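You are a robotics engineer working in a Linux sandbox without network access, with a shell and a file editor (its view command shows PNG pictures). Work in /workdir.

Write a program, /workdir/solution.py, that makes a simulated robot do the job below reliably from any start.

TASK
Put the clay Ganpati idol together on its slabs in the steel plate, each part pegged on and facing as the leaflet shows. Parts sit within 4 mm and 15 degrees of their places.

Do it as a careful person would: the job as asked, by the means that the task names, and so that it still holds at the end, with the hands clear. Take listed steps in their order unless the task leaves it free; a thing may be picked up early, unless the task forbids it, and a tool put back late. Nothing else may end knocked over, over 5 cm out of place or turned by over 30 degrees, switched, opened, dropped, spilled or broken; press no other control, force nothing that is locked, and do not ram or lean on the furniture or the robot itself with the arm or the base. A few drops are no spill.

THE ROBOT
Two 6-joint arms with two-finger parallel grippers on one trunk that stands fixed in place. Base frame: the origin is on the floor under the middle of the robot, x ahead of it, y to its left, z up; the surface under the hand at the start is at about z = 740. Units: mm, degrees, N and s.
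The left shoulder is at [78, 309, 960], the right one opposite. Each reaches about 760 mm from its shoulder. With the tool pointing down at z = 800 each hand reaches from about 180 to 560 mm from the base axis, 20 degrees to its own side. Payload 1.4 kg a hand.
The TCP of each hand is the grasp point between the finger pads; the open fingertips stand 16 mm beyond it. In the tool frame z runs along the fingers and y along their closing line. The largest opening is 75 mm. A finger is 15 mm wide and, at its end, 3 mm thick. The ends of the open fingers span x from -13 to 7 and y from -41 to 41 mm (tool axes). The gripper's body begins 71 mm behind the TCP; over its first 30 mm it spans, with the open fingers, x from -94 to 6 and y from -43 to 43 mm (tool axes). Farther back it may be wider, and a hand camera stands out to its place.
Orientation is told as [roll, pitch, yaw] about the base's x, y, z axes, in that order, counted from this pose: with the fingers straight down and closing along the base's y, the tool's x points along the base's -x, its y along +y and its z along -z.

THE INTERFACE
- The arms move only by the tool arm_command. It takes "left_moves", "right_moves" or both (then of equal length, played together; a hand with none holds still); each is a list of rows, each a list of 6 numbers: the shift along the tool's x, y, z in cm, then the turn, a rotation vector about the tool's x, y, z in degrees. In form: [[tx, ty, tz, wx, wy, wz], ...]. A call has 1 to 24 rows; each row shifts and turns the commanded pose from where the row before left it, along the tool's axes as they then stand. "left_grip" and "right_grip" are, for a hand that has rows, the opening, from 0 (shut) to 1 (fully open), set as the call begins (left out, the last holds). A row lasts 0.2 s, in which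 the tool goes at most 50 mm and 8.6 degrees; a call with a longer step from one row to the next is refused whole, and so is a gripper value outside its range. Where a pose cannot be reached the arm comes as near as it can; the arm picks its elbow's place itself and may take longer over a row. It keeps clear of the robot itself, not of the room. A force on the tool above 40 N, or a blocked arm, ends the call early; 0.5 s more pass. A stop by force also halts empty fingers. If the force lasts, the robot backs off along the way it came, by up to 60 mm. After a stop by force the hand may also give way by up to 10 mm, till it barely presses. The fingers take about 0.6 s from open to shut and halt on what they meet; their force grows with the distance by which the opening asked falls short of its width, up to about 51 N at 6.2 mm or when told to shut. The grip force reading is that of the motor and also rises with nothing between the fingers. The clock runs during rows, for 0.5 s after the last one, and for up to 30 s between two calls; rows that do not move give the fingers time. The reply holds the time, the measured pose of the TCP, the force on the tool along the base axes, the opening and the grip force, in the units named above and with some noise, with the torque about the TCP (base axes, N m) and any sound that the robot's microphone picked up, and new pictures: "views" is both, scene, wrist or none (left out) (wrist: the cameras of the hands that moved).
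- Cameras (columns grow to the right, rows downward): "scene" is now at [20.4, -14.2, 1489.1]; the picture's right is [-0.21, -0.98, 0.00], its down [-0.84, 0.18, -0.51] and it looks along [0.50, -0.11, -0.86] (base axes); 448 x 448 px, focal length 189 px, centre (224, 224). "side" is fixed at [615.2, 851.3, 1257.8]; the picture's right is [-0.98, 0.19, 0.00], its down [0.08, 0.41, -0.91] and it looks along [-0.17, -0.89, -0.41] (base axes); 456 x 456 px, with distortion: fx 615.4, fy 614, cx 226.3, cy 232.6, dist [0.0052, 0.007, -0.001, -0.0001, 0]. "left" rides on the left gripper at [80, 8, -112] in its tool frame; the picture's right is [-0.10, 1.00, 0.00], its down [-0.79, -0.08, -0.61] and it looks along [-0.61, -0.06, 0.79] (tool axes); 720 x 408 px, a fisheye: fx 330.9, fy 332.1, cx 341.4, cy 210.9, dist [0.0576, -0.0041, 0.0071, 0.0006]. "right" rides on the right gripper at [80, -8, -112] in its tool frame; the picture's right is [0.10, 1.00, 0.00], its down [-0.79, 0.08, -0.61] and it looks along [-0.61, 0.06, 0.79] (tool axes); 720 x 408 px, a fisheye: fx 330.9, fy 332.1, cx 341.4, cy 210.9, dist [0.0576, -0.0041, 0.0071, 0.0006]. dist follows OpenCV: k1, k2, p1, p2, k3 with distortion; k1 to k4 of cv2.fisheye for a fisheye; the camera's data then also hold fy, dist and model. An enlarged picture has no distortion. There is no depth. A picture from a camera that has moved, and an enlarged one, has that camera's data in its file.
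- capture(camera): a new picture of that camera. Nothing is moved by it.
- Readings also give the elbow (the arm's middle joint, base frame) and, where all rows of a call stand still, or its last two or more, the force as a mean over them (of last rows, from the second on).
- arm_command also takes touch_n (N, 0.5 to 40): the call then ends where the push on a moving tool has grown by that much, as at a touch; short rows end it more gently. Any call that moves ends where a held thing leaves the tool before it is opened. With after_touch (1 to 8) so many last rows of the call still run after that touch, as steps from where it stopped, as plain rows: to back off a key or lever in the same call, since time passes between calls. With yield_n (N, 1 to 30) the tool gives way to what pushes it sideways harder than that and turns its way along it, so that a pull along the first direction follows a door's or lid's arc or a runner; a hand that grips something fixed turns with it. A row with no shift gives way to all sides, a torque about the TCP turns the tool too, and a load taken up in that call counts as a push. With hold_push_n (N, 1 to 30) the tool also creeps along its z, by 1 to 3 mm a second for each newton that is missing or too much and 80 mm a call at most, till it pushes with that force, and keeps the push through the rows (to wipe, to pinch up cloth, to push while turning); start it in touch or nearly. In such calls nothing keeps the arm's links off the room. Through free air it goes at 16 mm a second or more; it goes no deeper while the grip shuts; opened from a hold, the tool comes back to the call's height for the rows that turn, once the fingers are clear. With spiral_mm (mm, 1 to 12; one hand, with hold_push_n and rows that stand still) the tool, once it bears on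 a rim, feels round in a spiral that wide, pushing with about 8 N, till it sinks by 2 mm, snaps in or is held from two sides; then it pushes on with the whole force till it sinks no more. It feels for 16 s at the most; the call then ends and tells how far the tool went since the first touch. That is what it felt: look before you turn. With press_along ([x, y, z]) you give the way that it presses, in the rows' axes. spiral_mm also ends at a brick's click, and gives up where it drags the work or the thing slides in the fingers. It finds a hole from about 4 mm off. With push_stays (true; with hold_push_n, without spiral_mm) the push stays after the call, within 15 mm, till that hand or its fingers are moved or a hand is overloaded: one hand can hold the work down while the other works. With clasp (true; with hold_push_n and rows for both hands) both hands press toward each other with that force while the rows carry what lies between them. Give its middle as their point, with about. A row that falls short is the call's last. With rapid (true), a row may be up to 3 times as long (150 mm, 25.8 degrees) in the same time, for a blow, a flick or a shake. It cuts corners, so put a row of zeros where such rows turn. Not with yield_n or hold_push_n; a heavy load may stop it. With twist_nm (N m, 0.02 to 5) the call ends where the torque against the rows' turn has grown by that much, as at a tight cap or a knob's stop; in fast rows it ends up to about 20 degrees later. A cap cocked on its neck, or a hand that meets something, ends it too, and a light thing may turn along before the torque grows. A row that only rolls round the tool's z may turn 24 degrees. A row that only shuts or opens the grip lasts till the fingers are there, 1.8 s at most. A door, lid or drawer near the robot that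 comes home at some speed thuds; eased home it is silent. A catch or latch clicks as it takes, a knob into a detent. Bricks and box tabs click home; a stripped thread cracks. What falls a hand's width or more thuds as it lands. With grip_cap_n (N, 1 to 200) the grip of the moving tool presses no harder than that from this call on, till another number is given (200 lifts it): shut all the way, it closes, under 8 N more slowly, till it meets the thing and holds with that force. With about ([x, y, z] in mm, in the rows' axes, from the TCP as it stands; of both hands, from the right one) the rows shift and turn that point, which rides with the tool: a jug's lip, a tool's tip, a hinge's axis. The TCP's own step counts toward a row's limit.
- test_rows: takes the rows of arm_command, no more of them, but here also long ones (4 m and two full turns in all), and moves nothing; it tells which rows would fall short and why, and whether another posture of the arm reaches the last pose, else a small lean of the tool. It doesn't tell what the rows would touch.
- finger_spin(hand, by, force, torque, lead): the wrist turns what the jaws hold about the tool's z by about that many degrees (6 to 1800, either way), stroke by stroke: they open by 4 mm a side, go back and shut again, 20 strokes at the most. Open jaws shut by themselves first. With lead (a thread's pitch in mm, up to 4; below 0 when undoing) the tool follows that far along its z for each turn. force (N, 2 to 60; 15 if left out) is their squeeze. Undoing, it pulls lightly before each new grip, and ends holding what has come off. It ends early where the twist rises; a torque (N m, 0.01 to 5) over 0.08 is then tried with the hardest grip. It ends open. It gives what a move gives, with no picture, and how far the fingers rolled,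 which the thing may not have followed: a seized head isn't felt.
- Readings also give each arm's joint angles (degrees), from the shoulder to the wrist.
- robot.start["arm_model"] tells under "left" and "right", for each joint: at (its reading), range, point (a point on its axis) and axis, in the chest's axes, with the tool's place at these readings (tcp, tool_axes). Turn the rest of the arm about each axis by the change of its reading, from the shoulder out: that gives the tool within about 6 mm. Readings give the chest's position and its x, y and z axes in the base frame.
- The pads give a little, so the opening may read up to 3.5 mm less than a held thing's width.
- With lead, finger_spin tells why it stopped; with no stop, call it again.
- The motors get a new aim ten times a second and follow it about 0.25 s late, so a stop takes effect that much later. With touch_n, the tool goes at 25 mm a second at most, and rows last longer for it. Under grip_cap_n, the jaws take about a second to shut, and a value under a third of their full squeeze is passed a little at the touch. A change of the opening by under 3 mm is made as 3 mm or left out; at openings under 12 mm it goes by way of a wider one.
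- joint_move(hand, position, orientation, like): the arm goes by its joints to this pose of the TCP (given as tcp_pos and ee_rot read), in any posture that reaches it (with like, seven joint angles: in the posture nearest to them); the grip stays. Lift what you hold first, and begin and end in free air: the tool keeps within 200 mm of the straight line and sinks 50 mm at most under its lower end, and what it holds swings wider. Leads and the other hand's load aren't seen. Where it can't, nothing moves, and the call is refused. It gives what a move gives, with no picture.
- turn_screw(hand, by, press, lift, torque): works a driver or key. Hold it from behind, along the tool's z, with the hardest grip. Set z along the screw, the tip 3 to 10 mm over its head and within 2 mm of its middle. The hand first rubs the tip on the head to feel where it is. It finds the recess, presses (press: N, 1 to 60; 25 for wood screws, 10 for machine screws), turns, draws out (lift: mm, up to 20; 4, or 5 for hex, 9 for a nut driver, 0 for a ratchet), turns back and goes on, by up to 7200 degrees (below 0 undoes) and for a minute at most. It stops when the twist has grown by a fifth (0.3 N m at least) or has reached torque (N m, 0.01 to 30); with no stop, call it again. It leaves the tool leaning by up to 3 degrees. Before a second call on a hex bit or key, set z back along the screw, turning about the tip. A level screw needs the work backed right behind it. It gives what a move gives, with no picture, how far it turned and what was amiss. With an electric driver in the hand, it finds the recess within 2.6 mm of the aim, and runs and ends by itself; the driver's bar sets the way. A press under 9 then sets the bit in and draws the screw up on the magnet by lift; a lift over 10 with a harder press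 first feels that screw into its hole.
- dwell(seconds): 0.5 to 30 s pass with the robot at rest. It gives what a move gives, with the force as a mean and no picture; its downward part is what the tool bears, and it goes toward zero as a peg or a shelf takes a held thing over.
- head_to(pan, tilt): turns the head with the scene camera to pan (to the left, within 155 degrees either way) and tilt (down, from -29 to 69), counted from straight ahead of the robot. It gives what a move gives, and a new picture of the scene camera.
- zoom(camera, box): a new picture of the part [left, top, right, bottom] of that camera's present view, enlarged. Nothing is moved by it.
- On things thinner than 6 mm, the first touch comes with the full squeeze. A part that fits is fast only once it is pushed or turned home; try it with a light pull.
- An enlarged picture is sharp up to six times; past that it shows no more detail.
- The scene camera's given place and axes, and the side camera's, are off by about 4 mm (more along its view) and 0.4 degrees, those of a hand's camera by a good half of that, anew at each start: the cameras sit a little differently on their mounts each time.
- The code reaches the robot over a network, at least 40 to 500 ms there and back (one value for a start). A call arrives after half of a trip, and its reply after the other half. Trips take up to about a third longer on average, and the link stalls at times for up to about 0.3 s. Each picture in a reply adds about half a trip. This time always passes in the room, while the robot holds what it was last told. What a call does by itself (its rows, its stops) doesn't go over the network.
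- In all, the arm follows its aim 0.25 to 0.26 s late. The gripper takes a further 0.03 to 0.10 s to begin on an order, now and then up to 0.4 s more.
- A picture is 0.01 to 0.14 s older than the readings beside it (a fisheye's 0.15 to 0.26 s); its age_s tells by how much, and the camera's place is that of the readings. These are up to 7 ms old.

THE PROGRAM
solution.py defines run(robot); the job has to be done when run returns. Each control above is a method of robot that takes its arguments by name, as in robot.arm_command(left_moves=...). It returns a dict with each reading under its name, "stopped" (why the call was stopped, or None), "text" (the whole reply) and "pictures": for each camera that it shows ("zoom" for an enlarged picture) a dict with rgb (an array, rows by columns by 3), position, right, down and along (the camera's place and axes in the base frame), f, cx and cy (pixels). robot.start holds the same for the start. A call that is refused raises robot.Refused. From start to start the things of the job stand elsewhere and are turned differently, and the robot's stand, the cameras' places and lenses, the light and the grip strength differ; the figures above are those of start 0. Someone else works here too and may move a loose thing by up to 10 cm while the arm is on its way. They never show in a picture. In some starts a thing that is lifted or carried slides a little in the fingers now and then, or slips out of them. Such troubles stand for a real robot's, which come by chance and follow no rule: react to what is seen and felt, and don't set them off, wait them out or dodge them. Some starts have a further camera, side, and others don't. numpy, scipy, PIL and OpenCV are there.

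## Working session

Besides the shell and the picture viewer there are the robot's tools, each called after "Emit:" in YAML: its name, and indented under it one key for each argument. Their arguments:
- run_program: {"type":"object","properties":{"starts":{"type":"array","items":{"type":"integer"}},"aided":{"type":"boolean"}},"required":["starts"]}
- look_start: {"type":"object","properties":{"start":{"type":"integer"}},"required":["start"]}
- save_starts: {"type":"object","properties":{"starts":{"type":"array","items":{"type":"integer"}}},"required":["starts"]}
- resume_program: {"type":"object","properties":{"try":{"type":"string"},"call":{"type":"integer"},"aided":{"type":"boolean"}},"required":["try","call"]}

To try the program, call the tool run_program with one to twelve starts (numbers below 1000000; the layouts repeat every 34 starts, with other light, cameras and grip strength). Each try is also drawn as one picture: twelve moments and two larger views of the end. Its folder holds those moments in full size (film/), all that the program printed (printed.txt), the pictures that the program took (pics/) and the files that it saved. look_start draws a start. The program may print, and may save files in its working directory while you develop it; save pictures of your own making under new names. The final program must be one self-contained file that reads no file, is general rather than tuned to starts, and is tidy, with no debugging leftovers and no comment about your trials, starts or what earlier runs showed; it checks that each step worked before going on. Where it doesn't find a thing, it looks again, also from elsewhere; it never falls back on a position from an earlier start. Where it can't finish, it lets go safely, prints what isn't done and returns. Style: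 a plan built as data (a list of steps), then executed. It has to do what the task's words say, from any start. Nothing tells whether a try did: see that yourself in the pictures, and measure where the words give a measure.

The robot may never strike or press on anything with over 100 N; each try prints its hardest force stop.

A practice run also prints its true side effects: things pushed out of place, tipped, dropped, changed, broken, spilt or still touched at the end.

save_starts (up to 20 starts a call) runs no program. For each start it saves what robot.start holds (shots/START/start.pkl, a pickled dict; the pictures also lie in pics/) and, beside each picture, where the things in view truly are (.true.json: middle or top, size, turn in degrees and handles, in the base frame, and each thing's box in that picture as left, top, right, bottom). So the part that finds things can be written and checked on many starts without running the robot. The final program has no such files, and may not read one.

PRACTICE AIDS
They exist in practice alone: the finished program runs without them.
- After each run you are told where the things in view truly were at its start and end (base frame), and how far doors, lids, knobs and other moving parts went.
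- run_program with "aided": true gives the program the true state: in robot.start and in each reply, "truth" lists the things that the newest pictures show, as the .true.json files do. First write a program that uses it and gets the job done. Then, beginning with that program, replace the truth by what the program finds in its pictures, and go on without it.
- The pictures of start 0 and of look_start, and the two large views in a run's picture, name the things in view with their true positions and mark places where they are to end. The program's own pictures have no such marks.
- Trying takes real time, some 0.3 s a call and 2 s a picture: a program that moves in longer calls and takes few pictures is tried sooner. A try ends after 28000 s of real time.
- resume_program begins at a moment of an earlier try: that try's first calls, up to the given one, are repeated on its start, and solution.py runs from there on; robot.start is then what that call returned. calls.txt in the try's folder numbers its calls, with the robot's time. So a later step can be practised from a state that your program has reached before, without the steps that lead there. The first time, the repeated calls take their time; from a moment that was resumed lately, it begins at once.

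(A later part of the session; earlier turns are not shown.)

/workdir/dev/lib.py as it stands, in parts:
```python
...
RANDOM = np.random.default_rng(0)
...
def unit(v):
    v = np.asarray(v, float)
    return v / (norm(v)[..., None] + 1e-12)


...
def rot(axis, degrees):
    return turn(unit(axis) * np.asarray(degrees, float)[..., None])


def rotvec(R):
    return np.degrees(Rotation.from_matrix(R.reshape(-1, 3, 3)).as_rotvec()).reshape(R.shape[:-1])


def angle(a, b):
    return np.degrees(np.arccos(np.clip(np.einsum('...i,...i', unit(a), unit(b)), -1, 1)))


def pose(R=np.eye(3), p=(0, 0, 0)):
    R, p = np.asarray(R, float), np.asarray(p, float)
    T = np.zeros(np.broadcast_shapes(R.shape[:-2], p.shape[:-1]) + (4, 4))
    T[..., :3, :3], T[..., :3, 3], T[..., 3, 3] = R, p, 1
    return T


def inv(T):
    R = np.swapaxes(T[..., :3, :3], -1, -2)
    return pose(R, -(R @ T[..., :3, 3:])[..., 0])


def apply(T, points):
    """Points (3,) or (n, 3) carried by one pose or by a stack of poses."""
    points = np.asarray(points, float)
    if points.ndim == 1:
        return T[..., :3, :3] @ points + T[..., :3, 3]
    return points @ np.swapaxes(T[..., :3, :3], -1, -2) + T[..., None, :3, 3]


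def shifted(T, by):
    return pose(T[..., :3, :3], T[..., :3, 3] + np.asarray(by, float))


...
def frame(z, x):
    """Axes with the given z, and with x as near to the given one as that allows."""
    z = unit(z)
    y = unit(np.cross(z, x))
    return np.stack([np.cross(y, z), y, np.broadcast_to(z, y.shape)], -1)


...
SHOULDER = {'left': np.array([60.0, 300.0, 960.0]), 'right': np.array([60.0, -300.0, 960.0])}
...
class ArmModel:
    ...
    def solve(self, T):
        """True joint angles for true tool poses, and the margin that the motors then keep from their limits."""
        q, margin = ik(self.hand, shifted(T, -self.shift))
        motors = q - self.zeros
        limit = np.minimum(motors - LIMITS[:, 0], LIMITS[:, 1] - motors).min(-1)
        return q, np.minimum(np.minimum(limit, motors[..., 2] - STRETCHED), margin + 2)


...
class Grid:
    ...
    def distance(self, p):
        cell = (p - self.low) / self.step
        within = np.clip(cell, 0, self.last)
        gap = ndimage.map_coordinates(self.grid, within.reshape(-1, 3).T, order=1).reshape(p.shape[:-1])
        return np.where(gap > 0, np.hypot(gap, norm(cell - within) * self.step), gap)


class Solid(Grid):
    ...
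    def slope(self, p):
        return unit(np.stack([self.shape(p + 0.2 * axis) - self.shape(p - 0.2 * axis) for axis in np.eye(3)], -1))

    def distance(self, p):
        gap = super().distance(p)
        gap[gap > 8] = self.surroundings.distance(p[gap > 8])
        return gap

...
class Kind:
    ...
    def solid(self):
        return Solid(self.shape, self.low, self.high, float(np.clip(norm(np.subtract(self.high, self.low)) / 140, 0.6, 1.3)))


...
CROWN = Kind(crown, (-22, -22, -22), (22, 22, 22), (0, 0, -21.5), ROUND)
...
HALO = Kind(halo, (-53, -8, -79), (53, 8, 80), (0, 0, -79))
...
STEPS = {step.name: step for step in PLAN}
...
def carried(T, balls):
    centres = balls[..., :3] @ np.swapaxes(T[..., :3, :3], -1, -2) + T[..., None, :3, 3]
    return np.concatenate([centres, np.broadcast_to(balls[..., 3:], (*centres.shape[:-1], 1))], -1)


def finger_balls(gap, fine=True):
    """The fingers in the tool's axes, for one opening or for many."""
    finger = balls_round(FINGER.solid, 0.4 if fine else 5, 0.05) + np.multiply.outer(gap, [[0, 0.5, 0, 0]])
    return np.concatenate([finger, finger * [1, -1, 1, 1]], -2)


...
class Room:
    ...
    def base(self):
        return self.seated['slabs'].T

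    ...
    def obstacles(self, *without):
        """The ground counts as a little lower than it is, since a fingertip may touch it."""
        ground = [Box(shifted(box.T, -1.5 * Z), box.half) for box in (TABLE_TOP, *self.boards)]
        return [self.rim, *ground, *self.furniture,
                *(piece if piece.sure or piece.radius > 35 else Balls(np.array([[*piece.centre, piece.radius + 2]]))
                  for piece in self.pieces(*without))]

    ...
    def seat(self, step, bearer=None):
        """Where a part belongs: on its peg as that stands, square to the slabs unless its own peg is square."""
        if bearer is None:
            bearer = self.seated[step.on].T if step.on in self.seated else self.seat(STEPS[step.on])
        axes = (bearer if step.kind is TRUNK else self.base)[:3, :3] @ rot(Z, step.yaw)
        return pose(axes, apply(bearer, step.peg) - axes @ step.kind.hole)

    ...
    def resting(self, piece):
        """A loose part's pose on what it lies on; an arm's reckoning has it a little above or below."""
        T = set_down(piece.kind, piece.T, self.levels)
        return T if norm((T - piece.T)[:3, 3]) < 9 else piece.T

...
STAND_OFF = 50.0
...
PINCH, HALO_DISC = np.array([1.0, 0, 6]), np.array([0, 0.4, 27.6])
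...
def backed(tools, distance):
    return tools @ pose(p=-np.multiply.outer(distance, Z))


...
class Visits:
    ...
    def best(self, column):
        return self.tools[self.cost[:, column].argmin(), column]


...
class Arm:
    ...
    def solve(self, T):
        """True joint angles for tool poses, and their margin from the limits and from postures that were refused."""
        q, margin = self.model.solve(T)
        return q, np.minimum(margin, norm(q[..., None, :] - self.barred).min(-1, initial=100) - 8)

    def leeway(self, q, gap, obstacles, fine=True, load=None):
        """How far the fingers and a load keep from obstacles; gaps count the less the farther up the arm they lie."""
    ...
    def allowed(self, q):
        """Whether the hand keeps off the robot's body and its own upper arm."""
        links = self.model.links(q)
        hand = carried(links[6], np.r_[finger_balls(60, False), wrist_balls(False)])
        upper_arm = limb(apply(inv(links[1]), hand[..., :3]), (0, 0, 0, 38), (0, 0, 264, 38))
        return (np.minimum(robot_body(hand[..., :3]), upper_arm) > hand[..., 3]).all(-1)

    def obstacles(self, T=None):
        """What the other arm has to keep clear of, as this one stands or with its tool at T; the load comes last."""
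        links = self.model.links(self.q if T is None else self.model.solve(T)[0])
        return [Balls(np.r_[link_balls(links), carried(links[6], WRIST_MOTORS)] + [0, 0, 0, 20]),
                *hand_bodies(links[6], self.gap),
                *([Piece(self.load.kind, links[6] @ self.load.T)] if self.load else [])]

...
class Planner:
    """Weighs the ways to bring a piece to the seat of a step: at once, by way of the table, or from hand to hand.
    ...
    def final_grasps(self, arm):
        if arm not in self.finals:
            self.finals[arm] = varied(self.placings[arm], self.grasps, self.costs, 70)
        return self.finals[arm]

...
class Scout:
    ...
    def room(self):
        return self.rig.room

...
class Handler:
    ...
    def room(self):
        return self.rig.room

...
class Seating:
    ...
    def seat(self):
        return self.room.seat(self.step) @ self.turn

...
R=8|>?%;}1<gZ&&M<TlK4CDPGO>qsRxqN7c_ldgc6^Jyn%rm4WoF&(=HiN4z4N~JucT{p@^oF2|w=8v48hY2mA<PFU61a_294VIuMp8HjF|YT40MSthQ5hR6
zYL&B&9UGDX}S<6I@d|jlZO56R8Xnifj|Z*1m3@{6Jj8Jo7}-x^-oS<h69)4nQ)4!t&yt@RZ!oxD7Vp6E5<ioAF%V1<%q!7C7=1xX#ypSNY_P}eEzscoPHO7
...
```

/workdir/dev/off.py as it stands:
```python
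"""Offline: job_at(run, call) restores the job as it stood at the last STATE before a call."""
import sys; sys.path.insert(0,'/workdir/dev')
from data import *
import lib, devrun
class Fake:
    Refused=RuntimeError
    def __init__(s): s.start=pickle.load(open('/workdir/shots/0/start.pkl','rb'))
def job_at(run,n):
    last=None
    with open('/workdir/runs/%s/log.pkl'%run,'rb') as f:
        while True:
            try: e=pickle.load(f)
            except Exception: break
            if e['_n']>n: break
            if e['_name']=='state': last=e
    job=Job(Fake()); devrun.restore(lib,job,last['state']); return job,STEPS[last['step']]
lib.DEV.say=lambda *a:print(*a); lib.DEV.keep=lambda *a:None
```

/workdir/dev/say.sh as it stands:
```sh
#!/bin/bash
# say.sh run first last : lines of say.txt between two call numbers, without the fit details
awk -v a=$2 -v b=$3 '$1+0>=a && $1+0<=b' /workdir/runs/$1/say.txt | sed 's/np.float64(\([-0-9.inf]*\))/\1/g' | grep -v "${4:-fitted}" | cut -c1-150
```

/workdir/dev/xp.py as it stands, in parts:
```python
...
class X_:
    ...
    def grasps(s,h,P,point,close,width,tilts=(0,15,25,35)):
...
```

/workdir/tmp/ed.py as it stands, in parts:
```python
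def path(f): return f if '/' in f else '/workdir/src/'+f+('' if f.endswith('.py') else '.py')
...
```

```bash
cd /workdir && cat > tmp/hs.py <<'EOF'
import glob,re,sys
for f in sorted(glob.glob('/workdir/runs/02[5-9]*/say.txt')+glob.glob('/workdir/runs/03*/say.txt')):
    st=None; out=[]
    for l in open(f):
        w=l.split()
        if len(w)<3: continue
        if w[2]=='STATE': st=w[3]
        if st=='halo':
            if w[2]=='PICK': out.append('P%s%s'%(w[4][0],w[5]))
            if w[2]=='lowered': out.append('L'+w[3][:4]); last=1
            if w[2]=='shares' and out and out[-1][0] in 'L(':
                v=re.findall(r'[-0-9.]+',l.split('shares')[1]); out.append('(%s %s,%s)'%(v[0],v[2],v[3]))
            if w[2]=='TROUBLE': out.append('T')
    if out: print(f.split('/')[3][:3],f.split('/')[3][9:],' '.join(out)[:420])
EOF
python tmp/hs.py
```

```text
025 54 Pr10 Pr10 L-0.3 (0.83 -0.3,0.5) (0.81 0.9,0.4)
025 56 Pr10 Pr10 L-1.3 (0.76 -0.7,0.7) (0.72 1.,0.6)
025 57 Pr19 T Pr17 Pl10 L0.2 (0.65 -1.2,0.1) (0.68 1.1,0.7)
025 59 Pr10 L-1.6 (0.78 -1.3,1.2) (0.81 1.3,0.3)
025 60 Pr10 Pr10 L-1.5 (0.78 -1.,0.5) (0.75 1.3,0.7) T
025 62 Pr10 Pr10 L-0.5 (0.63 -0.4,0.6) (0.67 0.9,0.5)
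025 63 Pr15 Pl10 L-0.4 (0.68 -1.,1.1) (0.76 2.2,0.6)
026 30 Pr18 Pr10 T Pr48 Pl48 Pl48 L11.9 (0.63 10.9,0.4) (0.58 19.8,1.8) L-0.4 (0.62 -0.5,1.4) (0.68 2.,0.5)
026 31 Pr10 L-0.3 (0.7 -0.9,0.3) (0.75 0.5,0.2) T T T T
026 32 Pr10 T T T T T T T T T T T T T T T
026 33 T
026 89 Pr10 Pl10 L10.8 (0.62 11.8,3.) (0.71 12.,6.6) L10.9 (0.66 11.6,3.5) (0.66 11.8,6.6) L10.6 (0.66 11.5,1.9) (0.66 11.9,6.8) L10.9 (0.64 11.7,5.4) (0.66 12.1,7.) L10.3 (0.66 11.7,2.7) (0.65 12.,6.9) L10.8 (0.68 11.2,6.2) T L12.1 (0.6 13.2,3.) (0.56 12.8,6.8) L12.4 (0.61 13.,5.1) (0.56 12.9,7.5) L-1.4 (0.63 -0.3,0.8) (0.69 1.3,1.)
026 91 Pr19 T Pr18 T T Pr18 T Pr17 Pl10 L-0.4 (0.71 -0.3,0.6) (0.66 0.8,0.7)
026 92 Pr10 L-1.5 (0.78 -1.1,0.9) (0.77 1.4,0.5)
026 95 Pr25 L-0.8 (0.82 -0.8,0.4) (0.83 0.8,0.2) T
027 136 Pl10 L1.02 (0.66 -0.3,0.2) (0.78 0.7,0.3)
027 137 Pl10 L2.55 (0.75 -0.,1.) (0.81 0.7,0.4)
027 138 Pr15 Pl10 L14.3 (0.75 13.4,3.3) (0.7 17.1,1.8) L13.3 (0.75 12.5,3.2) (0.69 17.4,2.5) L13.2 (0.77 12.1,4.) (0.73 17.2,2.4) L-0.5 (0.83 -0.5,0.8) (0.87 0.9,0.9)
027 139 Pl10 Pl10 Pr19 Pr19 Pr24 Pr22 Pr17 Pr24 Pr17 Pr18 Pr23 Pr15 Pr19 Pr26 Pr23 Pr16 Pr23 Pr22 Pr20 Pr25 Pr20 Pr20
027 140 Pr10 Pr10 L-1.5 (0.78 -1.1,0.5) (0.8 1.,0.5)
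027 141 Pr10 Pr10 L-0.3 (0.65 -0.8,1.2) (0.7 1.1,0.7)
027 142 Pr10 T Pr10 Pr10 L-0.4 (0.71 -1.,0.6) (0.69 1.3,0.9)
027 143 Pr10 Pr10 L-1.0 (0.67 -0.5,0.4) (0.76 0.9,0.3)
027 144 Pr20 T Pr22 Pl10 L9.79 (0.49 10.6,1.) (0.49 17.2,1.4) L5.63 (0.47 6.1,0.9) (0.47 5.3,4.2) (0.02 6.2,3.) T T Pr25 T T T T T T T Pr56 T Pr56 Pl48 L-0.4 (0.58 -0.2,0.1) (0.53 2.4,1.5)
027 145 Pr10 Pr10 L-1.0 (0.69 -1.4,0.7) (0.74 1.3,0.4)
```

```bash
cd /workdir && cat > tmp/h3.py <<'EOF'
import sys; sys.path.insert(0,'/workdir/dev')
from off import *
np.set_printoptions(precision=1,suppress=True,linewidth=200)
job,step=job_at(sys.argv[1],int(sys.argv[2])); room=job.room
halo=[p for p in room.loose if p.kind is HALO][0]; print(halo.T[:3,3],rotvec(halo.T[:3,:3]),room.base[:3,3])
pl=Planner(job.rig.arms,room,STEPS['halo'],halo,[])
for arm in job.rig.arms:
    ch,co=pl.final_grasps(arm); print(arm.hand,len(ch))
    for k,c in list(zip(ch,co))[:12]:
        G=pl.grasps[k]; T=pl.placings[arm].best(k); q,m=arm.solve(T)
        print('  cost %.1f w %.1f skew %.0f'%(c,pl.widths[k],np.degrees(np.arccos(min(abs(G[1,1]),1)))),'pad',apply(inv(G),PINCH)-HALO_DISC,'z',T[:3,2],'x',T[:3,0],'q',q,round(m,1))
EOF
python tmp/h3.py 027_start139 2262; grep -n "def halo" -A12 src/42_shapes.py
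```

```text
[564.6   1.1 831.3] [ 0.5 -0.9 -0.1] [ 533.3 -240.2  740. ]
left 0
right 0
95:def halo(p):
96-    p = mirror(p, X)
97-    disc = rounded(3, np.hypot(p[..., 0], p[..., 2] - 27.6) - 52.1, abs(p[..., 1] - 0.4) - 5.1)
98-    stem = outline(p[..., 0], p[..., 2], [(-30, -79), (23.8, -79), (24.0, -58.6), (17.2, -15), (-30, -15)])
99-    return blend(3, disc, rounded(3, stem, abs(p[..., 1]) - 7.6))
100-
101-
102-def slabs(p):
103-    """The two slabs with their pegs; z counts from the table."""
104-    half = mirror(p, X)
105-    x, y, z = np.moveaxis(half, -1, 0)
106-    upper = rounded(7.6, rounded(20.2, x - 85.7, abs(y - 7.4) - 60.8), abs(z - 19) - 8)
107-    lower = rounded(6.6, rounded(20.3, x - 100.2, abs(y + 5.0) - 85.1), abs(z - 8.1) - 6.7)
```

```bash
cd /workdir && cat > tmp/h4.py <<'EOF'
import sys; sys.path.insert(0,'/workdir/dev')
from off import *
np.set_printoptions(precision=1,suppress=True,linewidth=200)
job,step=job_at(sys.argv[1],int(sys.argv[2])); room=job.room
halo=[p for p in room.loose if p.kind is HALO][0]; print(room.base[:3,3],[(b.T[:3,3],b.half) for b in room.furniture])
st=STEPS['halo']; seat=room.seat(st); obs=room.obstacles(halo)
disc=apply(seat,HALO_DISC); print('disc',disc)
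for arm in job.rig.arms:
  res=[]
  for lean in (0,3):
    S=seat@pose(rot(X,lean),HALO.hole)@pose(p=np.negative(HALO.hole))
    for sw in range(-120,121,8):
      for flip in (0,180):
        for depth in (42,35,28):
         for side in (-15,0,15):
          zt=rot(Y,sw)@(-Z); R=np.c_[np.cross(Y,zt),Y,zt]@rot(Z,flip)
          pad=HALO_DISC-np.sqrt(depth**2-side**2)*zt+side*R[:,0]
          T=S@pose(R,pad-R@PINCH)
          q,m=arm.solve(np.array([T,shifted(T,36*Z),backed(T,50)]))
          if m.min()>-25: res.append((round(m.min(),1),m.round(1).tolist(),lean,sw,flip,depth,side,q[0].round().tolist(),arm.leeway(q,18,obs).round(1).tolist()))
  print(arm.hand); 
  for r in sorted(res)[::-1][:10]: print(r)
  print('free:')
  for r in [r for r in sorted(res)[::-1] if min(r[-1])>0][:6]: print(r)
EOF
python tmp/h4.py 027_start139 2262 | sed 's/np.float64(\([-0-9.inf]*\))/\1/g'
```

```text
[ 533.3 -240.2  740. ] [(array([  499.3, -1226.2,   940. ]), array([1000,  200,  500])), (array([  499.5, -1051.2,  1580. ]), array([1000,  200,  500])), (array([627.8, 120.1, 721. ]), array([ 11.,  11., 100.])), (array([538.3, 126.6, 664. ]), array([  3.,   3., 100.])), (array([ 632.1, -598.6,  664. ]), array([  3.,  16., 100.])), (array([ 555.6, -612.9,  664. ]), array([  3.,   3., 100.])), (array([747.4, 347.6, 672. ]), array([ 95.5,  99.4, 100. ])), (array([623.5, 557.2, 672. ]), array([ 30.4,  24.6, 100. ])), (array([ 892.8, -248.2,  791.9]), array([228, 100, 200]))]
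disc [ 587.4 -240.1  873.6]
left
(-17.9, [-17.9, -17.2, 15.3], 3, -88, 0, 42, 0, [-32.0, 94.0, 14.0, -14.0, -58.0, 6.0], [6.8, 16.0, 10.6])
(-18.3, [-18.2, -18.3, 15.2], 3, -88, 0, 42, -15, [-32.0, 92.0, 14.0, -12.0, -57.0, 6.0], [9.6, 16.0, 16.0])
(-20.3, [-20.3, -17.7, 9.8], 3, -96, 0, 42, -15, [-32.0, 97.0, 14.0, -32.0, -58.0, -7.0], [6.0, 16.0, 3.0])
(-20.3, [-20.3, -18.7, 12.5], 3, -88, 0, 42, 15, [-32.0, 95.0, 14.0, -15.0, -58.0, 6.0], [2.8, 14.0, 3.1])
(-20.9, [-20.9, -20.1, 12.1], 3, -88, 0, 35, 0, [-32.0, 94.0, 14.0, -14.0, -57.0, 6.0], [2.4, 16.0, 10.5])
(-21.5, [-21.5, -21.5, 11.5], 3, -88, 0, 35, -15, [-33.0, 92.0, 14.0, -12.0, -57.0, 6.0], [5.9, 16.0, 16.0])
(-22.1, [-22.1, -18.6, 6.5], 3, -96, 0, 42, 0, [-31.0, 99.0, 14.0, -34.0, -58.0, -7.0], [1.6, 16.0, -4.6])
(-23.3, [-23.3, -20.8, 5.7], 3, -96, 0, 35, -15, [-32.0, 97.0, 14.0, -32.0, -58.0, -6.0], [2.2, 16.0, 3.4])
(-23.5, [-23.5, -22.8, 7.3], 0, -88, 0, 42, 0, [-32.0, 93.0, 14.0, -13.0, -58.0, 3.0], [7.7, 16.0, 10.3])
(-23.6, [-23.6, -22.0, 8.5], 3, -88, 0, 35, 15, [-33.0, 95.0, 14.0, -15.0, -57.0, 6.0], [-1.6, 11.1, 3.0])
free:
(-17.9, [-17.9, -17.2, 15.3], 3, -88, 0, 42, 0, [-32.0, 94.0, 14.0, -14.0, -58.0, 6.0], [6.8, 16.0, 10.6])
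(-18.3, [-18.2, -18.3, 15.2], 3, -88, 0, 42, -15, [-32.0, 92.0, 14.0, -12.0, -57.0, 6.0], [9.6, 16.0, 16.0])
(-20.3, [-20.3, -17.7, 9.8], 3, -96, 0, 42, -15, [-32.0, 97.0, 14.0, -32.0, -58.0, -7.0], [6.0, 16.0, 3.0])
(-20.3, [-20.3, -18.7, 12.5], 3, -88, 0, 42, 15, [-32.0, 95.0, 14.0, -15.0, -58.0, 6.0], [2.8, 14.0, 3.1])
(-20.9, [-20.9, -20.1, 12.1], 3, -88, 0, 35, 0, [-32.0, 94.0, 14.0, -14.0, -57.0, 6.0], [2.4, 16.0, 10.5])
(-21.5, [-21.5, -21.5, 11.5], 3, -88, 0, 35, -15, [-33.0, 92.0, 14.0, -12.0, -57.0, 6.0], [5.9, 16.0, 16.0])
right
free:
```

```bash
cd /workdir && cat > tmp/h5.py <<'EOF'
import sys; sys.path.insert(0,'/workdir/dev')
from off import *
np.set_printoptions(precision=1,suppress=True,linewidth=200)
job,step=job_at(sys.argv[1],int(sys.argv[2])); room=job.room
halo=[p for p in room.loose if p.kind is HALO][0]
st=STEPS['halo']; seat=room.seat(st); obs=room.obstacles(halo)
for arm in job.rig.arms:
  for lean,yaw,pull in ((3,0,0),(3,3,0),(3,5,0),(5,3,0),(5,5,0),(0,0,15),(0,0,25),(0,0,35),(3,0,25)):
    Ts=[];info=[]
    for sg in (1,-1):
      S=shifted(seat,-pull*X)@pose(rot(Z,sg*yaw)@rot(X,lean),HALO.hole)@pose(p=np.negative(HALO.hole))
      for sw in range(-120,121,6):
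       for flip in (0,180):
        for depth in (42,35):
         for side in (-15,0,15):
          zt=rot(Y,sw)@(-Z); R=np.c_[np.cross(Y,zt),Y,zt]@rot(Z,flip)
          pad=HALO_DISC-np.sqrt(depth**2-side**2)*zt+side*R[:,0]
          Ts.append(S@pose(R,pad-R@PINCH)); info.append((sg,sw,flip,depth,side))
    Ts=np.array(Ts); q,m=arm.solve(np.array([Ts,shifted(Ts,36*Z),backed(Ts,50)])); mm=m.min(0); 
    o=np.argsort(-mm)[:60]; g=arm.leeway(q[0,o],18,obs)
    o2=o[g>0][:2] if pull==0 else o[:2]
    print(arm.hand,lean,yaw,pull,[(m[:,k].round(1).tolist(),info[k]) for k in o2])
EOF
python tmp/h5.py 027_start139 2262; python - <<'EOF'
import glob,json,re
seen={}
for f in sorted(glob.glob('/workdir/runs/0[12]*/say.txt')):
    s=int(f.split('start')[1].split('/')[0])
    for l in open(f):
        if ' base ' in l:
            v=[float(x) for x in re.findall(r'[-0-9.]+',l.split('base')[1])]
            if v[0]>0.6: seen[s%34]=(round(v[1]),round(v[2]))
        if 'calibrated' in l: break
print(sorted(seen.items()))
EOF
```

```text
left 3 0 0 [([-17.9, -17.2, 15.3], (1, -90, 0, 42, -15)), ([-17.9, -17.2, 15.3], (-1, -90, 0, 42, -15))]
left 3 3 0 [([-12.4, -12.4, 24.6], (1, -90, 0, 42, -15)), ([-12.4, -6.7, 24.4], (1, -90, 0, 42, 0))]
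left 3 5 0 [([2.9, 5.8, 29.4], (1, -90, 0, 42, 0)), ([2.9, 4.2, 29.5], (1, -90, 0, 42, -15))]
left 5 3 0 [([1.1, 2.6, 27.9], (1, -90, 0, 42, -15)), ([0.0, 3.5, 27.4], (1, -90, 0, 42, 0))]
left 5 5 0 [([9.2, 10.2, 32.4], (1, -90, 0, 42, -15)), ([8.7, 10.9, 32.0], (1, -90, 0, 42, 0))]
left 0 0 15 [([-13.3, -12.4, 20.2], (1, -90, 0, 42, 0)), ([-13.3, -12.4, 20.2], (-1, -90, 0, 42, 0))]
left 0 0 25 [([2.1, 5.1, 26.6], (1, -90, 0, 42, 0)), ([2.1, 5.1, 26.6], (-1, -90, 0, 42, 0))]
left 0 0 35 [([12.9, 14.7, 27.2], (1, -90, 0, 42, 0)), ([12.9, 14.7, 27.2], (-1, -90, 0, 42, 0))]
left 3 0 25 [([11.3, 12.2, 27.4], (1, -90, 0, 42, -15)), ([11.3, 12.2, 27.4], (-1, -90, 0, 42, -15))]
right 3 0 0 [([-25.1, -35.3, -38.5], (-1, 18, 0, 35, 15)), ([-25.1, -35.3, -38.5], (1, 18, 0, 35, 15))]
right 3 3 0 [([-19.4, -28.4, -32.2], (-1, 30, 0, 35, 15)), ([-19.6, -29.2, -32.3], (-1, 24, 0, 35, 15))]
right 3 5 0 [([-14.9, -23.8, -27.0], (-1, 30, 0, 35, 15)), ([-14.8, -23.0, -27.1], (-1, 36, 0, 35, 15))]
right 5 3 0 [([-11.9, -19.8, -21.7], (-1, 24, 0, 35, 15)), ([-11.9, -19.3, -22.0], (-1, 30, 0, 35, 15))]
right 5 5 0 [([3.7, -14.8, -16.9], (-1, 30, 0, 35, 15)), ([3.4, -14.3, -17.4], (-1, 36, 0, 35, 15))]
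right 0 0 15 [([-28.2, -37.8, -43.5], (-1, 24, 0, 35, 15)), ([-28.2, -37.8, -43.5], (1, 24, 0, 35, 15))]
right 0 0 25 [([-20.6, -30.2, -35.9], (-1, 24, 0, 35, 15)), ([-20.6, -30.2, -35.9], (1, 24, 0, 35, 15))]
right 0 0 35 [([-13.2, -22.8, -28.5], (1, 24, 0, 35, 15)), ([-13.2, -22.8, -28.5], (-1, 24, 0, 35, 15))]
right 3 0 25 [([-1.6, -16.8, -20.1], (-1, 18, 0, 35, 15)), ([-1.6, -16.8, -20.1], (1, 18, 0, 35, 15))]
[(0, (488, -194)), (1, (527, -158)), (2, (521, -151)), (3, (535, -242)), (4, (422, -247)), (5, (427, -145)), (6, (440, -138)), (7, (488, -255)), (8, (518, -86)), (9, (432, -141)), (10, (411, -255)), (11, (477, -245)), (12, (532, -144)), (13, (422, -151)), (14, (421, -180)), (15, (493, -85)), (17, (512, -146)), (18, (436, -190)), (20, (440, -128)), (21, (458, -238)), (22, (436, -142)), (23, (449, -101)), (24, (455, -138)), (25, (439, -242)), (26, (469, -142)), (27, (519, -56)), (28, (404, -40)), (29, (583, -191)), (30, (528, -128)), (31, (438, -185)), (32, (472, -242)), (33, (469, -96))]
```

```bash
cd /workdir && for s in 136 137 138 140 141; do echo == $s; grep "TROUBLE\|AUDIT\|PICK\|STOPPED\|Error" runs/027_start$s/say.txt | sed 's/np.float64(\([-0-9.inf]*\))/\1/g' | cut -c1-100 | grep -B2 -A2 "TROUBLE\|STOPPED\|IN PLACE"; done; bash dev/say.sh 027_start136 $(grep "PICK ear" runs/027_start136/say.txt | head -1 | cut -d' ' -f1) 2100 "fitted\|arrived\|way True\|STATE\|sighted\|detours" | head -90
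```

```text
== 136
1521 t2373 PICK ear right 14 0 
1630 t2539 AUDIT right ear 0.80 [6.2 8.1];
1630 t2539 TROUBLE right ear unseated False
1638 t2552 PICK ear right 5 24 IN PLACE
1715 t2680 AUDIT right ear 0.91 [3.6 6.6];
1715 t2680 TROUBLE right ear unseated False
1724 t2694 PICK ear right 5 24 IN PLACE
1809 t2835 PICK ear left 43 6 
1932 t3029 PICK ear right 5 24 
1981 t3111 TROUBLE left ear it has slid in the fingers
2025 t3182 PICK ear right 14 36 
2103 t3316 PICK ear right 5 1 
== 137
1312 t1682 PICK trunk right 13 37 
1414 t1807 PICK ear left 43 49 
1448 t1861 TROUBLE right ear the fingers did not close on it as they should
1460 t1872 PICK ear left 15 26 
1487 t1921 STOPPED stopped in row 5 (left hand): the held thing left the tool; the commanded pose is
1488 t1922 TROUBLE right ear the left arm stopped in row 5 (left hand): the held thing left the tool
1521 t1967 AUDIT right bolster 0.92 [0.1 0.7]; left bolster 0.86 [0.5 1.7]; belly 0.78 [0.6 1.1]; ri
1534 t1984 PICK ear right 14 36 
== 138
1159 t2034 PICK head right 46 36 
1261 t2212 PICK trunk left 5 13 
1329 t2348 STOPPED stopped in row 2 (right hand): the held thing left the tool; the commanded pose i
1348 t2382 TROUBLE trunk it has slipped out of the fingers
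1390 t2443 PICK trunk left 19 4 
1545 t2713 PICK ear right 43 37 
== 140
645 t826 PICK left_leg right 63 12 
730 t937 PICK mouse left 13 48 
737 t951 TROUBLE mouse it is not where it was seen
750 t964 PICK mouse left 18 48 
758 t978 TROUBLE mouse it is not where it was seen
771 t991 PICK mouse right 18 11 
872 t1115 PICK chest right 44 0 
--
1424 t1848 PICK trunk left 19 13 
1579 t2042 PICK ear left 5 60 
1607 t2085 TROUBLE right ear the fingers did not close on it as they should
1619 t2098 PICK ear left 5 60 
1654 t2147 TROUBLE right ear it has slid in the fingers
1694 t2200 PICK ear left 44 0 
1843 t2394 PICK ear right 14 24 
== 141
1276 t2039 PICK ear right 5 36 
1373 t2197 PICK ear left 44 6 
1409 t2265 TROUBLE left ear the fingers did not close on it as they should
1422 t2282 PICK ear left 43 1 
1436 t2313 TROUBLE left ear the fingers met something on their way
1449 t2330 PICK ear right 43 48 
1523 t2458 TROUBLE left ear the fingers met something on their way
1524 t2460 STOPPED stopped in row 1 (right hand): the held thing left the tool; the commanded pose i
1574 t2520 PICK ear left 40 13 
1603 t2580 TROUBLE left ear the fingers did not close on it as they should
1614 t2594 PICK ear left 44 1 
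1760 t2830 PICK crown right 43 11 
1521 t2373 seen ear True 0.94 [ 0.6  0.7 -1.2]
1521 t2373 direct [(2.9, 'right')]
1521 t2373 PICK ear right 14 0 
1544 t2416 gripped 14.2 14.2 19.9 [-1.1  0.1 -1.7]
1550 t2425 load 1 0.78 [-0.2  0.2 -0.3] [ 0.1 -0.1 -1.1] 14.2
1550 t2425 onward [(1.2, 'seat')]
1559 t2435 load 1 0.78 [ 0.7  0.  -0.4] [ 0.3 -0.6  0.3] 14.2
1568 t2445 shares 0.65 0.81 [36.4  4. ]
1576 t2455 shares 0.62 0.85 [19.7  0.6]
1588 t2478 lowered -0.56 []
1591 t2479 shares 0.47 0.82 [-0.3  0.3]
1600 t2492 shares 0.85 0.84 [6.  6.7]
1630 t2539 AUDIT right ear 0.80 [6.2 8.1];
1630 t2539 TROUBLE right ear unseated False
1638 t2552 seen ear True 0.93 [0.9 1.2 0.5]
1638 t2552 seen ear False 0.36 [ 2.3  4.1 -5.6]
1638 t2552 direct [(6.0, 'left'), (3.6, 'right')]
1638 t2552 PICK ear right 5 24 IN PLACE
1656 t2592 gripped 5.0 5.9 20.5 [0.2 0.5 3.9]
1666 t2605 shares 0.93 0.67 [0.8 1.4]
1673 t2615 shares 0.78 0.84 [0.  0.6]
1673 t2615 straighten -4.23 [-2.4  0.2  0. ]
1679 t2622 shares 0.78 0.87 [0.2 1.1]
1688 t2635 shares 0.93 0.85 [3.7 5.5]
1715 t2680 AUDIT right ear 0.91 [3.6 6.6];
1715 t2680 TROUBLE right ear unseated False
1724 t2694 seen ear True 0.89 [0.2 1.4 1.2]
1724 t2694 seen ear False 0.33 [ 29.8 -30.9 -11.1]
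1724 t2694 direct [(5.7, 'left'), (3.9, 'right')]
1724 t2694 PICK ear right 5 24 IN PLACE
1741 t2734 gripped 5.0 5.3 19.7 [-0.4  0.3 -3.2]
1751 t2747 shares 0.95 0.8 [0.2 0.6]
1757 t2756 shares 0.97 0.9 [0.6 0.5]
1757 t2756 straighten -3.1 [-1.7  0.1  0. ]
1762 t2762 shares 0.96 0.89 [0.3 0.7]
1772 t2776 shares 0.95 0.91 [3.7 5.5]
1791 t2804 seen ear False 0.34 [ 26.5 -21.1  -9.5]
1801 t2820 seen ear False 0.07 [29.9 20.1 -1.9]
1809 t2835 seen ear True 0.94 [-0.5 -0.7  0.7]
1809 t2835 direct []
1809 t2835 PICK ear left 43 6 
1831 t2876 tips 0.3 7.6 0.9
1833 t2880 gripped 42.5 40.3 18.9 [-0.4  0.1  1.2]
1839 t2889 load 1 0.98 [-1.6 -0.1  1.1] [-0.  -1.3 -0.2] 40.3
1839 t2889 onward [(34.4, 'rest'), (28.5, 'rest'), (8.5, 'pass')]
1851 t2908 load 1 0.99 [-0.7  0.2  0.2] [ 0.2 -1.   0. ] 40.3
1881 t2952 gripped 5.0 6.1 46.5 [ 1.1 -0.2 -0.6]
1890 t2965 load 14 0.38 [-0.  -0.2 -0.4] [-2.1  0.  -0.2] 6.1
1890 t2965 onward [(32.3, 'rest'), (24.0, 'rest'), (12.4, 'rest')]
1896 t2973 load 1 0.85 [-0.6 -0.1 -0. ] [-2.1  0.6 -0.7] 6.1
1906 t2993 put down 3.31
1932 t3029 seen ear True 0.91 [-3.4 -3.2  0.3]
1932 t3029 direct [(23.9, 'left'), (4.6, 'right')]
1932 t3029 PICK ear right 5 24 
1966 t3090 gripped 5.0 6.1 29.7 [ 0.5 -0.5 -1. ]
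1973 t3100 load 1 0.86 [-1.2 -0.5 -0.6] [-0.6  4.3  0.3] 6.1
1973 t3100 onward [(0.8, 'seat')]
1981 t3111 load 14 0.25 [ 0.5  0.3 -0.2] [-0.   0.9 -0.1] 6.1
1981 t3111 TROUBLE left ear it has slid in the fingers
1983 t3113 onward [(42.3, 'rest'), (24.5, 'rest'), (14.9, 'rest')]
1991 t3124 load 1 0.85 [0.2 0.5 0.2] [-0.5  1.4 -0.6] 6.1
2002 t3146 put down 2.26
2025 t3182 seen ear True 0.92 [-2.5 -3.9  0.6]
2025 t3182 direct [(25.3, 'left'), (5.3, 'right')]
2025 t3182 PICK ear right 14 36 
2059 t3243 gripped 14.2 13.3 20.6 [2.4 1.3 0.4]
2065 t3252 load 1 0.99 [ 0.2 -1.1 -0.1] [-1.8  0.  -2.1] 13.3
2065 t3252 onward [(44.4, 'rest'), (26.2, 'rest'), (16.7, 'rest')]
2071 t3261 load 1 0.98 [-0.1  0.1 -0.5] [-0.1  0.  -0. ] 13.3
2081 t3281 put down 3.32
```

```bash
cd /workdir && cat src/70_moving.py; sed -n 1,122p src/10_geometry.py | grep -n "^def \|^class \|^[A-Z_, ]* = " ; grep -n "class Solid" -A62 src/40_solids.py
```

```text
# ======================================================================== moving both arms about the room

OVERHEAD = TABLE + 75
OPEN = 75.0


def lowest(tools, load=None):
    """The height of the lowest point of a hand and its load."""
    balls = np.r_[finger_balls(OPEN, False), wrist_balls(False)]
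    if load:
        balls = np.r_[balls, carried(load.T, balls_round(load.solid, 6))]
    return (tools[..., 2, :3] @ balls[:, :3].T - balls[:, 3]).min(-1) + tools[..., 2, 3]


class Rig:
    """Both arms and their ways through the room. doubt is by how much the room and the hands may yet be off."""

    def __init__(self, robot):
        self.robot, self.arms, self.doubt = robot, [Arm(robot, hand) for hand in HANDS], 0
        self.arms[0].other, self.arms[1].other = self.arms[::-1]
        self.room = Room(pose(p=(470, 0, TABLE)), [], [*wall_beside(-340), Box.standing((650, 0), (1000, 3000), 0, TABLE + 175)])

    def obstacles(self, arm):
        return [Padded(thing, self.doubt) for thing in self.room.obstacles() + arm.other.obstacles()]

    def lift_bars(self):
        """Allows the postures again that the arms have come to shun."""
        for arm in self.arms:
            arm.barred = arm.barred[:0]

    def way(self, arm, goal):
        """The corners of a way to joint angles, or None. Only near its ends may it come low or close to things.

        A careful way keeps low and off the table's edge, so that a part that slips out stays on the table.
        The gap that a way keeps grows by widening with each mm from its ends."""
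        def free(q):
            links = arm.model.links(q)
            same, margin = arm.solve(links[6])
            apart = links[6][:, None, :3, 3] - tools[:, :3, 3]
            near_end = norm((q[:, None] - ends) * EFFORT).min(1) < 6
            good = (norm(same - q) < 1) & (near_end | (margin > least_margin) & arm.allowed(q))
            good &= norm((links[4][:, :3, 3] - SHOULDER[arm.hand])[:, :2]) > 90
            good &= lowest(links[6], arm.load) > np.minimum((lows + 0.6 * norm(apart[..., :2])).min(1), OVERHEAD)
            if arm.load:
                good &= near_end | self.room.on_table(links[6][:, :3, 3])
            if careful:
                good &= links[6][:, 2, 3] < max(*tools[:, 2, 3], TABLE + 160) + 45
                good &= links[6][:, 0, 3] > min(*tools[:, 0, 3], self.room.base[0, 3] - 70) - 25
            need, doubtful = np.minimum((gaps + widening * norm(apart)).min(1), 9), np.flatnonzero(good)
            for fine in (False, True):
                doubtful = doubtful[arm.leeway(q[doubtful], arm.gap, obstacles, fine, arm.load) < need[doubtful]]
            good[doubtful] = False
            return good

        obstacles, ends = self.obstacles(arm), np.array([arm.q, goal])
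        tools = arm.model.tool(ends)
        gaps, lows = arm.leeway(ends, arm.gap, obstacles, True, arm.load) - 0.3, lowest(tools, arm.load) - 3
        margins = arm.solve(tools)[1]
        least_margin = min(2.5, margins.min() - 0.2)
        if margins[1] < -1 or gaps[1] < -6 - self.doubt:
            return None
        raised = [arm.solve(np.array([shifted(backed(tool, back), up * Z) for back, up in
                                      ((0, 50), (50, 0), (0, 140), (50, 50), (110, 60), (50, 140))])) for tool in tools]
        for careful, widening in [(True, 0.15)] * bool(arm.load) + [(False, 0.15), (False, 0.03)]:
            corners = find_path(*ends, free, [q[margin > 3] for q, margin in raised], 110 if careful else 170)
            log('way', careful, widening, corners is not None) if careful or corners is None else None  # dev
            if corners:
                return corners
        return None

    def travel(self, arm, goal, opening=None, right_of_way=True):
        """Takes an arm to joint angles, with its fingers no wider on the way than they are to be there."""
        if opening is not None and opening < arm.gap - 2:
            arm.wait(1, grip=opening)
        for _ in range(4):
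            arm.recover_aim()
            corners = self.way(arm, goal)
            if corners is None:
                if not (right_of_way and self.step_aside(arm.other)):
                    break
                continue
            with contextlib.suppress(OutOfReach):
                for start, end in zip(corners, corners[1:]):
                    self.go_along(arm, joint_line(start, end))
                log('arrived', round(norm((arm.tool - arm.model.tool(goal))[:3, 3]), 1))  # dev
                arm.aim_known &= norm((arm.tool - arm.model.tool(goal))[:3, 3]) < 12
                if arm.aim_known:
                    if opening is not None and opening > arm.gap + 2:
                        arm.wait(1, grip=opening)
                    return
        if right_of_way:
            arm.barred = np.r_[arm.barred, [goal]]
        raise OutOfReach(f'the {arm.hand} arm finds no way')

    @staticmethod
    def go_along(arm, line):
        """Follows a line of joint angles. Stopped on it, the arm backs off and shuns that posture from then on."""
        try:
            arm.follow(line, 30 if arm.load else 42)
        except Upset:
            stuck, passed = arm.q, norm(line - arm.q).argmin()
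            arm.recover_aim()
            arm.follow(line[max(passed - 10, 0):passed + 1][::-1], 15)
            arm.barred = np.r_[arm.barred, [stuck]]
            raise

    def step_aside(self, arm, other_first=True):
        """Parks an arm if it is empty and not parked yet, if need be after the other one; tells whether it did."""
        if arm.load or abs(arm.q[0]) > 90:
            return False
        try:
            self.travel(arm, PARKED * [SIDE[arm.hand], 1, 1, 1, 1, 1], right_of_way=False)
        except OutOfReach:
            if not (other_first and self.step_aside(arm.other, False)):
                raise
            self.step_aside(arm, False)
        return True

    def stand_off(self, arm, tool, piece, gap):
        """How far behind a pose the fingers are clear of the piece that they hold there, as far as there is room."""
        deepest = apply(inv(tool) @ piece.T, piece.solid.points)[:, 2].min()
        backs = np.linspace(STAND_OFF, max(30 - deepest, STAND_OFF), 5)
        q, margin = arm.solve(backed(tool, backs[1:]))
        good = (margin > 2) & arm.allowed(q) & (arm.leeway(q, gap, self.room.obstacles(piece)) > 2)
        return backs[np.argmin(np.r_[good, False])]

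    def approach(self, arm, tool, away, opening=None):
        """Brings a tool to a shift away from a pose, with the other arm out of the way from there on."""
        q = arm.solve(np.array([shifted(tool, away), tool, backed(tool, STAND_OFF)]))[0]
        if arm.leeway(q, OPEN, arm.other.obstacles(), False, arm.load).min() < ROOMY - 1:
            self.step_aside(arm.other)
        self.travel(arm, q[0], opening)

    def vantages(self, arm, points, ranges, elevations, dislike, unseen=(), keep_off=(), floor=OVERHEAD):
        """Joint angles from which an arm's camera has points in sight, the best first. Unseen pieces hide nothing."""
        count = 12000
        ways = bearing(RANDOM.uniform(0, 360, count), RANDOM.uniform(*elevations, count))
        distances = RANDOM.uniform(*ranges, count)
        eyes = points.mean(0) + ways * distances[:, None]
        axes = frame(-ways, RANDOM.normal(size=ways.shape)) @ rot(X, -RANDOM.uniform(10, 18, count))
        tools = pose(axes, eyes) @ inv(arm.model.mount)
        q, margin = arm.solve(tools)
        costs = dislike(ways, q) + distances / 100 + norm((q - arm.q) * EFFORT) / 80
        good = np.flatnonzero(margin > 4)
        good = good[lowest(tools[good]) > floor]
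        sights = points[:, None] + (eyes[good, None] - points)[:, :, None] * np.geomspace(0.03, 0.9, 20)[:, None]
        hiding = [*self.room.furniture, *self.room.pieces(*unseen), *arm.other.obstacles()[:4], *keep_off]
        costs[good] += 8 * (clearance(hiding, np.pad(sights, [(0, 0)] * 3 + [(0, 1)]), 2) < 0.5).mean(1)
        obstacles, free = [*self.obstacles(arm), *keep_off], []
        for batch in np.array_split(good[np.argsort(costs[good])], 1 + len(good) // 200):
            if len(free) < 4:
                free += list(batch[arm.allowed(q[batch]) & (arm.leeway(q[batch], OPEN, obstacles, False) > 8)])
        return q[np.array(free, int)]

    def visit(self, arm, postures):
        """Takes an arm to the first of some postures that it can get to, and lets it come to rest."""
        for q in postures[:4]:
            try:
                self.travel(arm, q, OPEN)
            except OutOfReach:
                continue
            arm.settle()
            return
        raise OutOfReach(f'the {arm.hand} camera cannot get there')
20:HANDS = ('left', 'right')
21:OTHER = {'left': 'right', 'right': 'left'}
22:SIDE = {'left': 1, 'right': -1}
23:X, Y, Z = np.eye(3)
24:TABLE = 740.0
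25:RANDOM = np.random.default_rng(0)
28:class Trouble(Exception):
32:class OutOfReach(Trouble):
36:class Upset(Trouble):
40:class Lost(Trouble):
46:def norm(v):
50:def unit(v):
55:def turn(vector):
61:def rot(axis, degrees):
65:def rotvec(R):
69:def angle(a, b):
73:def pose(R=np.eye(3), p=(0, 0, 0)):
75:    T = np.zeros(np.broadcast_shapes(R.shape[:-2], p.shape[:-1]) + (4, 4))
80:def inv(T):
81:    R = np.swapaxes(T[..., :3, :3], -1, -2)
85:def apply(T, points):
93:def shifted(T, by):
97:def turned(T, vector, pivot):
101:def nudge(x):
106:def frame(z, x):
113:def bearing(azimuth, elevation):
118:def between(A, B, share):
79:class Solid(Grid):
80-    """A finely sampled shape with points and normals on its skin."""
81-
82-    def __init__(self, shape, low, high, step):
83-        super().__init__(shape, low, high, step, 8)
84-        self.surroundings = Grid(shape, low, high, 5, 70)
85-        points = self.low + step * np.argwhere(abs(self.grid) < 0.52 * step)
86-        for _ in range(2):
87-            points = points - self.slope(points) * shape(points)[:, None]
88-        self.points, self.normals = points, self.slope(points)
89-        self.pairs = cKDTree(points).query_pairs(1.55 * step, output_type='ndarray').T
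90-        self.centre = (points.min(0) + points.max(0)) / 2
91-        self.radius = norm(points - self.centre).max()
92-        inside = self.low + step * np.argwhere(self.grid < 0)
93-        self.centroid, self.volume = inside.mean(0), len(inside) * step ** 3
94-
95-    def slope(self, p):
96-        return unit(np.stack([self.shape(p + 0.2 * axis) - self.shape(p - 0.2 * axis) for axis in np.eye(3)], -1))
97-
98-    def distance(self, p):
99-        gap = super().distance(p)
100-        gap[gap > 8] = self.surroundings.distance(p[gap > 8])
101-        return gap
102-
103-    def crossed(self, starts, ways, far, within):
104-        """Whether rays come nearer to the solid than within, from just past their starts up to a distance."""
105-        middle = np.einsum('ij,ij->i', self.centre - starts, ways)
106-        chord = (self.radius + within) ** 2 - norm(self.centre - starts) ** 2 + middle ** 2
107-        half = np.sqrt(np.maximum(chord, 0))
108-        at, end = np.maximum(middle - half, 1), np.minimum(middle + half, far)
109-        hit, going = np.zeros(len(starts), bool), np.flatnonzero(at < end)
110-        while len(going):
111-            cell = (starts[going] + at[going, None] * ways[going] - self.low) / self.step
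112-            inner = np.clip(np.rint(cell), 0, self.last)
113-            gap = self.grid[tuple(inner.astype(int).T)]
114-            hit[going] = gap < within
115-            at[going] += np.maximum(np.maximum(gap, norm(cell - inner) * self.step) - within, 2 * self.step)
116-            going = going[~hit[going] & (at[going] < end[going])]
117-        return hit
118-
119-    def rim(self, eye, spacing):
120-        """Points and normals, about spacing apart, where the skin turns away from an eye and is not hidden by itself."""
121-        facing = np.einsum('ij,ij->i', self.normals, eye - self.points)
122-        a, b = self.pairs[:, (facing[self.pairs[0]] > 0) != (facing[self.pairs[1]] > 0)]
123-        share = (facing[a] / (facing[a] - facing[b]))[:, None]
124-        points = self.points[a] + share * (self.points[b] - self.points[a])
125-        normals = self.normals[a] + share * (self.normals[b] - self.normals[a])
126-        ways, ahead = unit(eye - points), unit(eye - self.centre)
127-        cells = np.rint((points - np.outer(points @ ahead, ahead)) / spacing) @ [1, 1009, 1000003]
128-        bulges = np.einsum('ij,ij->i', self.points[b] - self.points[a], ways) * (facing[b] - facing[a]) > 0
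129-        chosen = np.flatnonzero(bulges)[np.unique(cells[bulges], return_index=True)[1]]
130-        points, normals, ways = points[chosen], unit(normals[chosen]), ways[chosen]
131-        seen = ~self.crossed(points + 0.4 * normals, ways, np.inf, -0.3 - self.step / 2)
132-        return points[seen], normals[seen]
133-
134-
135-@dataclass(eq=False)
136-class Body:
137-    """A solid at a pose."""
138-    solid: Solid
139-    T: np.ndarray
140-
141-    @property
```

```bash
cd /workdir && cat > tmp/rk.py <<'EOF'
import sys,time; sys.path.insert(0,'/workdir/dev')
from off import *
np.set_printoptions(precision=1,suppress=True,linewidth=200)
STROKE=45.0
def best_stroke(arm, piece, obstacles):
    inward, count = unit((SHOULDER[arm.hand] - piece.centre) * [1, 1, 0]), 60000
    ways = rot(Z, RANDOM.uniform(-70, 70, count)) @ inward
    axes = (frame(-Z, inward) @ rot(Z, RANDOM.uniform(-60, 60, count)) @ rot(Y, RANDOM.uniform(40, 85, count))
            @ rot(Z, RANDOM.uniform(-115, 115, count)))
    tips = piece.centre - piece.radius * ways + RANDOM.normal(0, (10, 10, 6), (count, 3))
    starts = pose(axes, tips - axes @ PINCH)
    ends = shifted(starts, STROKE * ways)
    q, margin = arm.solve(np.array([starts, backed(starts, STAND_OFF), ends, backed(ends, STAND_OFF)]))
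    good = np.flatnonzero(margin.min(0) > 3)[:4000]; print(len(good))
    for postures, near in zip(q, ([piece], [piece], [], [])):
        good = good[arm.allowed(postures[good]) & (arm.leeway(postures[good], 0, obstacles + near) > 2.5)]; print(len(good))
    balls, moves = carried(starts[good], finger_balls(0)), np.zeros((len(good), 3))
    for way in np.linspace(0, STROKE, 30):
        points = balls[..., :3] + (way * ways[good] - moves)[:, None]
        gaps = piece.distance(points.reshape(-1, 3)).reshape(points.shape[:2]) - balls[..., 3]
        touching = points[np.arange(len(good)), gaps.argmin(1)]
        normals = piece.solid.slope(apply(inv(piece.T), touching)) @ piece.T[:3, :3].T
        moves += np.minimum(gaps.min(1), 0)[:, None] * unit(normals * [1, 1, 0])
    gains=moves@inward
    for k in np.argsort(-gains)[:8]:
        g=good[k]; print(round(gains[k],1),moves[k],'way',round(angle(ways[g],inward)),'z',starts[g,:3,2].round(2),'x',starts[g,:3,0].round(2),'tip',apply(starts[g],[2,0,14])-piece.centre,q[0,g].round(),margin[:,g].round())
job,step=job_at('027_start139',1925); room=job.room; arm=job.rig.arms[1]
cr=[p for p in room.loose if p.kind is CROWN][0]; halo=[p for p in room.loose if p.kind is HALO][0]
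cr.T=room.resting(cr)
print(len(finger_balls(0)), frame(-Z,-X))
for obs in (room.obstacles(cr),room.obstacles(cr,halo)):
    t=time.time(); best_stroke(arm,cr,obs); print(time.time()-t)
EOF
python tmp/rk.py
```

```text
282 [[-1.  0. -0.]
 [ 0.  1. -0.]
 [ 0.  0. -1.]]
0
0
0
0
0
1.789414405822754
0
0
0
0
0
0.2609565258026123
```

```bash
cd /workdir && sed -i 's/rot(Y, RANDOM.uniform(40, 85, count))/rot(Y, -RANDOM.uniform(40, 85, count))/' tmp/rk.py && python tmp/rk.py
```

```text
282 [[-1.  0. -0.]
 [ 0.  1. -0.]
 [ 0.  0. -1.]]
1978
0
0
0
0
2.510143280029297
2038
15
15
12
12
10.2 [-21.4 -28.    0. ] way 69 z [ 0.9 -0.1 -0.5] x [-0.1 -1.   0.1] tip [21.5 20.   4.4] [-16.  87.  36.  -4.   6. -98.] [11. 19. 17. 17.]
0.0 [0. 0. 0.] way 63 z [ 0.9 -0.1 -0.5] x [-0.   1.  -0.2] tip [-1.2 67.   0.7] [-21.  80.  49. -10.  12.  67.] [23. 48. 34. 54.]
0.0 [0. 0. 0.] way 31 z [ 0.8 -0.1 -0.5] x [-0.1 -1.  -0. ] tip [  2.7 -29.6   9.3] [-22.  87.  32.   4.  14. -98.] [ 6. 19. 21. 21.]
0.0 [0. 0. 0.] way 66 z [ 0.9 -0.3 -0.4] x [ 0.2  0.9 -0.4] tip [-2.6 22.5  6. ] [-22.  79.  56. -22.   0.  67.] [30. 51. 39. 53.]
-0.1 [ 0.1 -0.2  0. ] way 46 z [ 0.9  0.  -0.4] x [-0.1 -1.  -0.2] tip [13.8 24.2  7.8] [-19.  82.  50. -20.  19. -88.] [25. 30. 29. 28.]
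-2.5 [ 0.9 -4.9  0. ] way 54 z [ 0.8 -0.4 -0.4] x [-0.5 -0.8 -0.3] tip [ 7.8 24.1 -1.4] [-12.  88.  34.  -6. -11. -65.] [ 9. 41. 33. 52.]
-4.9 [8.6 9.  0. ] way 68 z [ 0.9 -0.1 -0.4] x [-0.2 -1.  -0. ] tip [ -1.6 -31.6  13.6] [-22.  83.  50. -21.  12. -94.] [24. 23. 25. 25.]
-5.2 [  0.7 -12.7   0. ] way 65 z [ 0.7 -0.5 -0.5] x [0.6 0.8 0.1] tip [28.5 38.1  3.3] [-16.  89.  30.   4. -17. 105.] [ 5. 12. 15. 14.]
1.08738374710083
```

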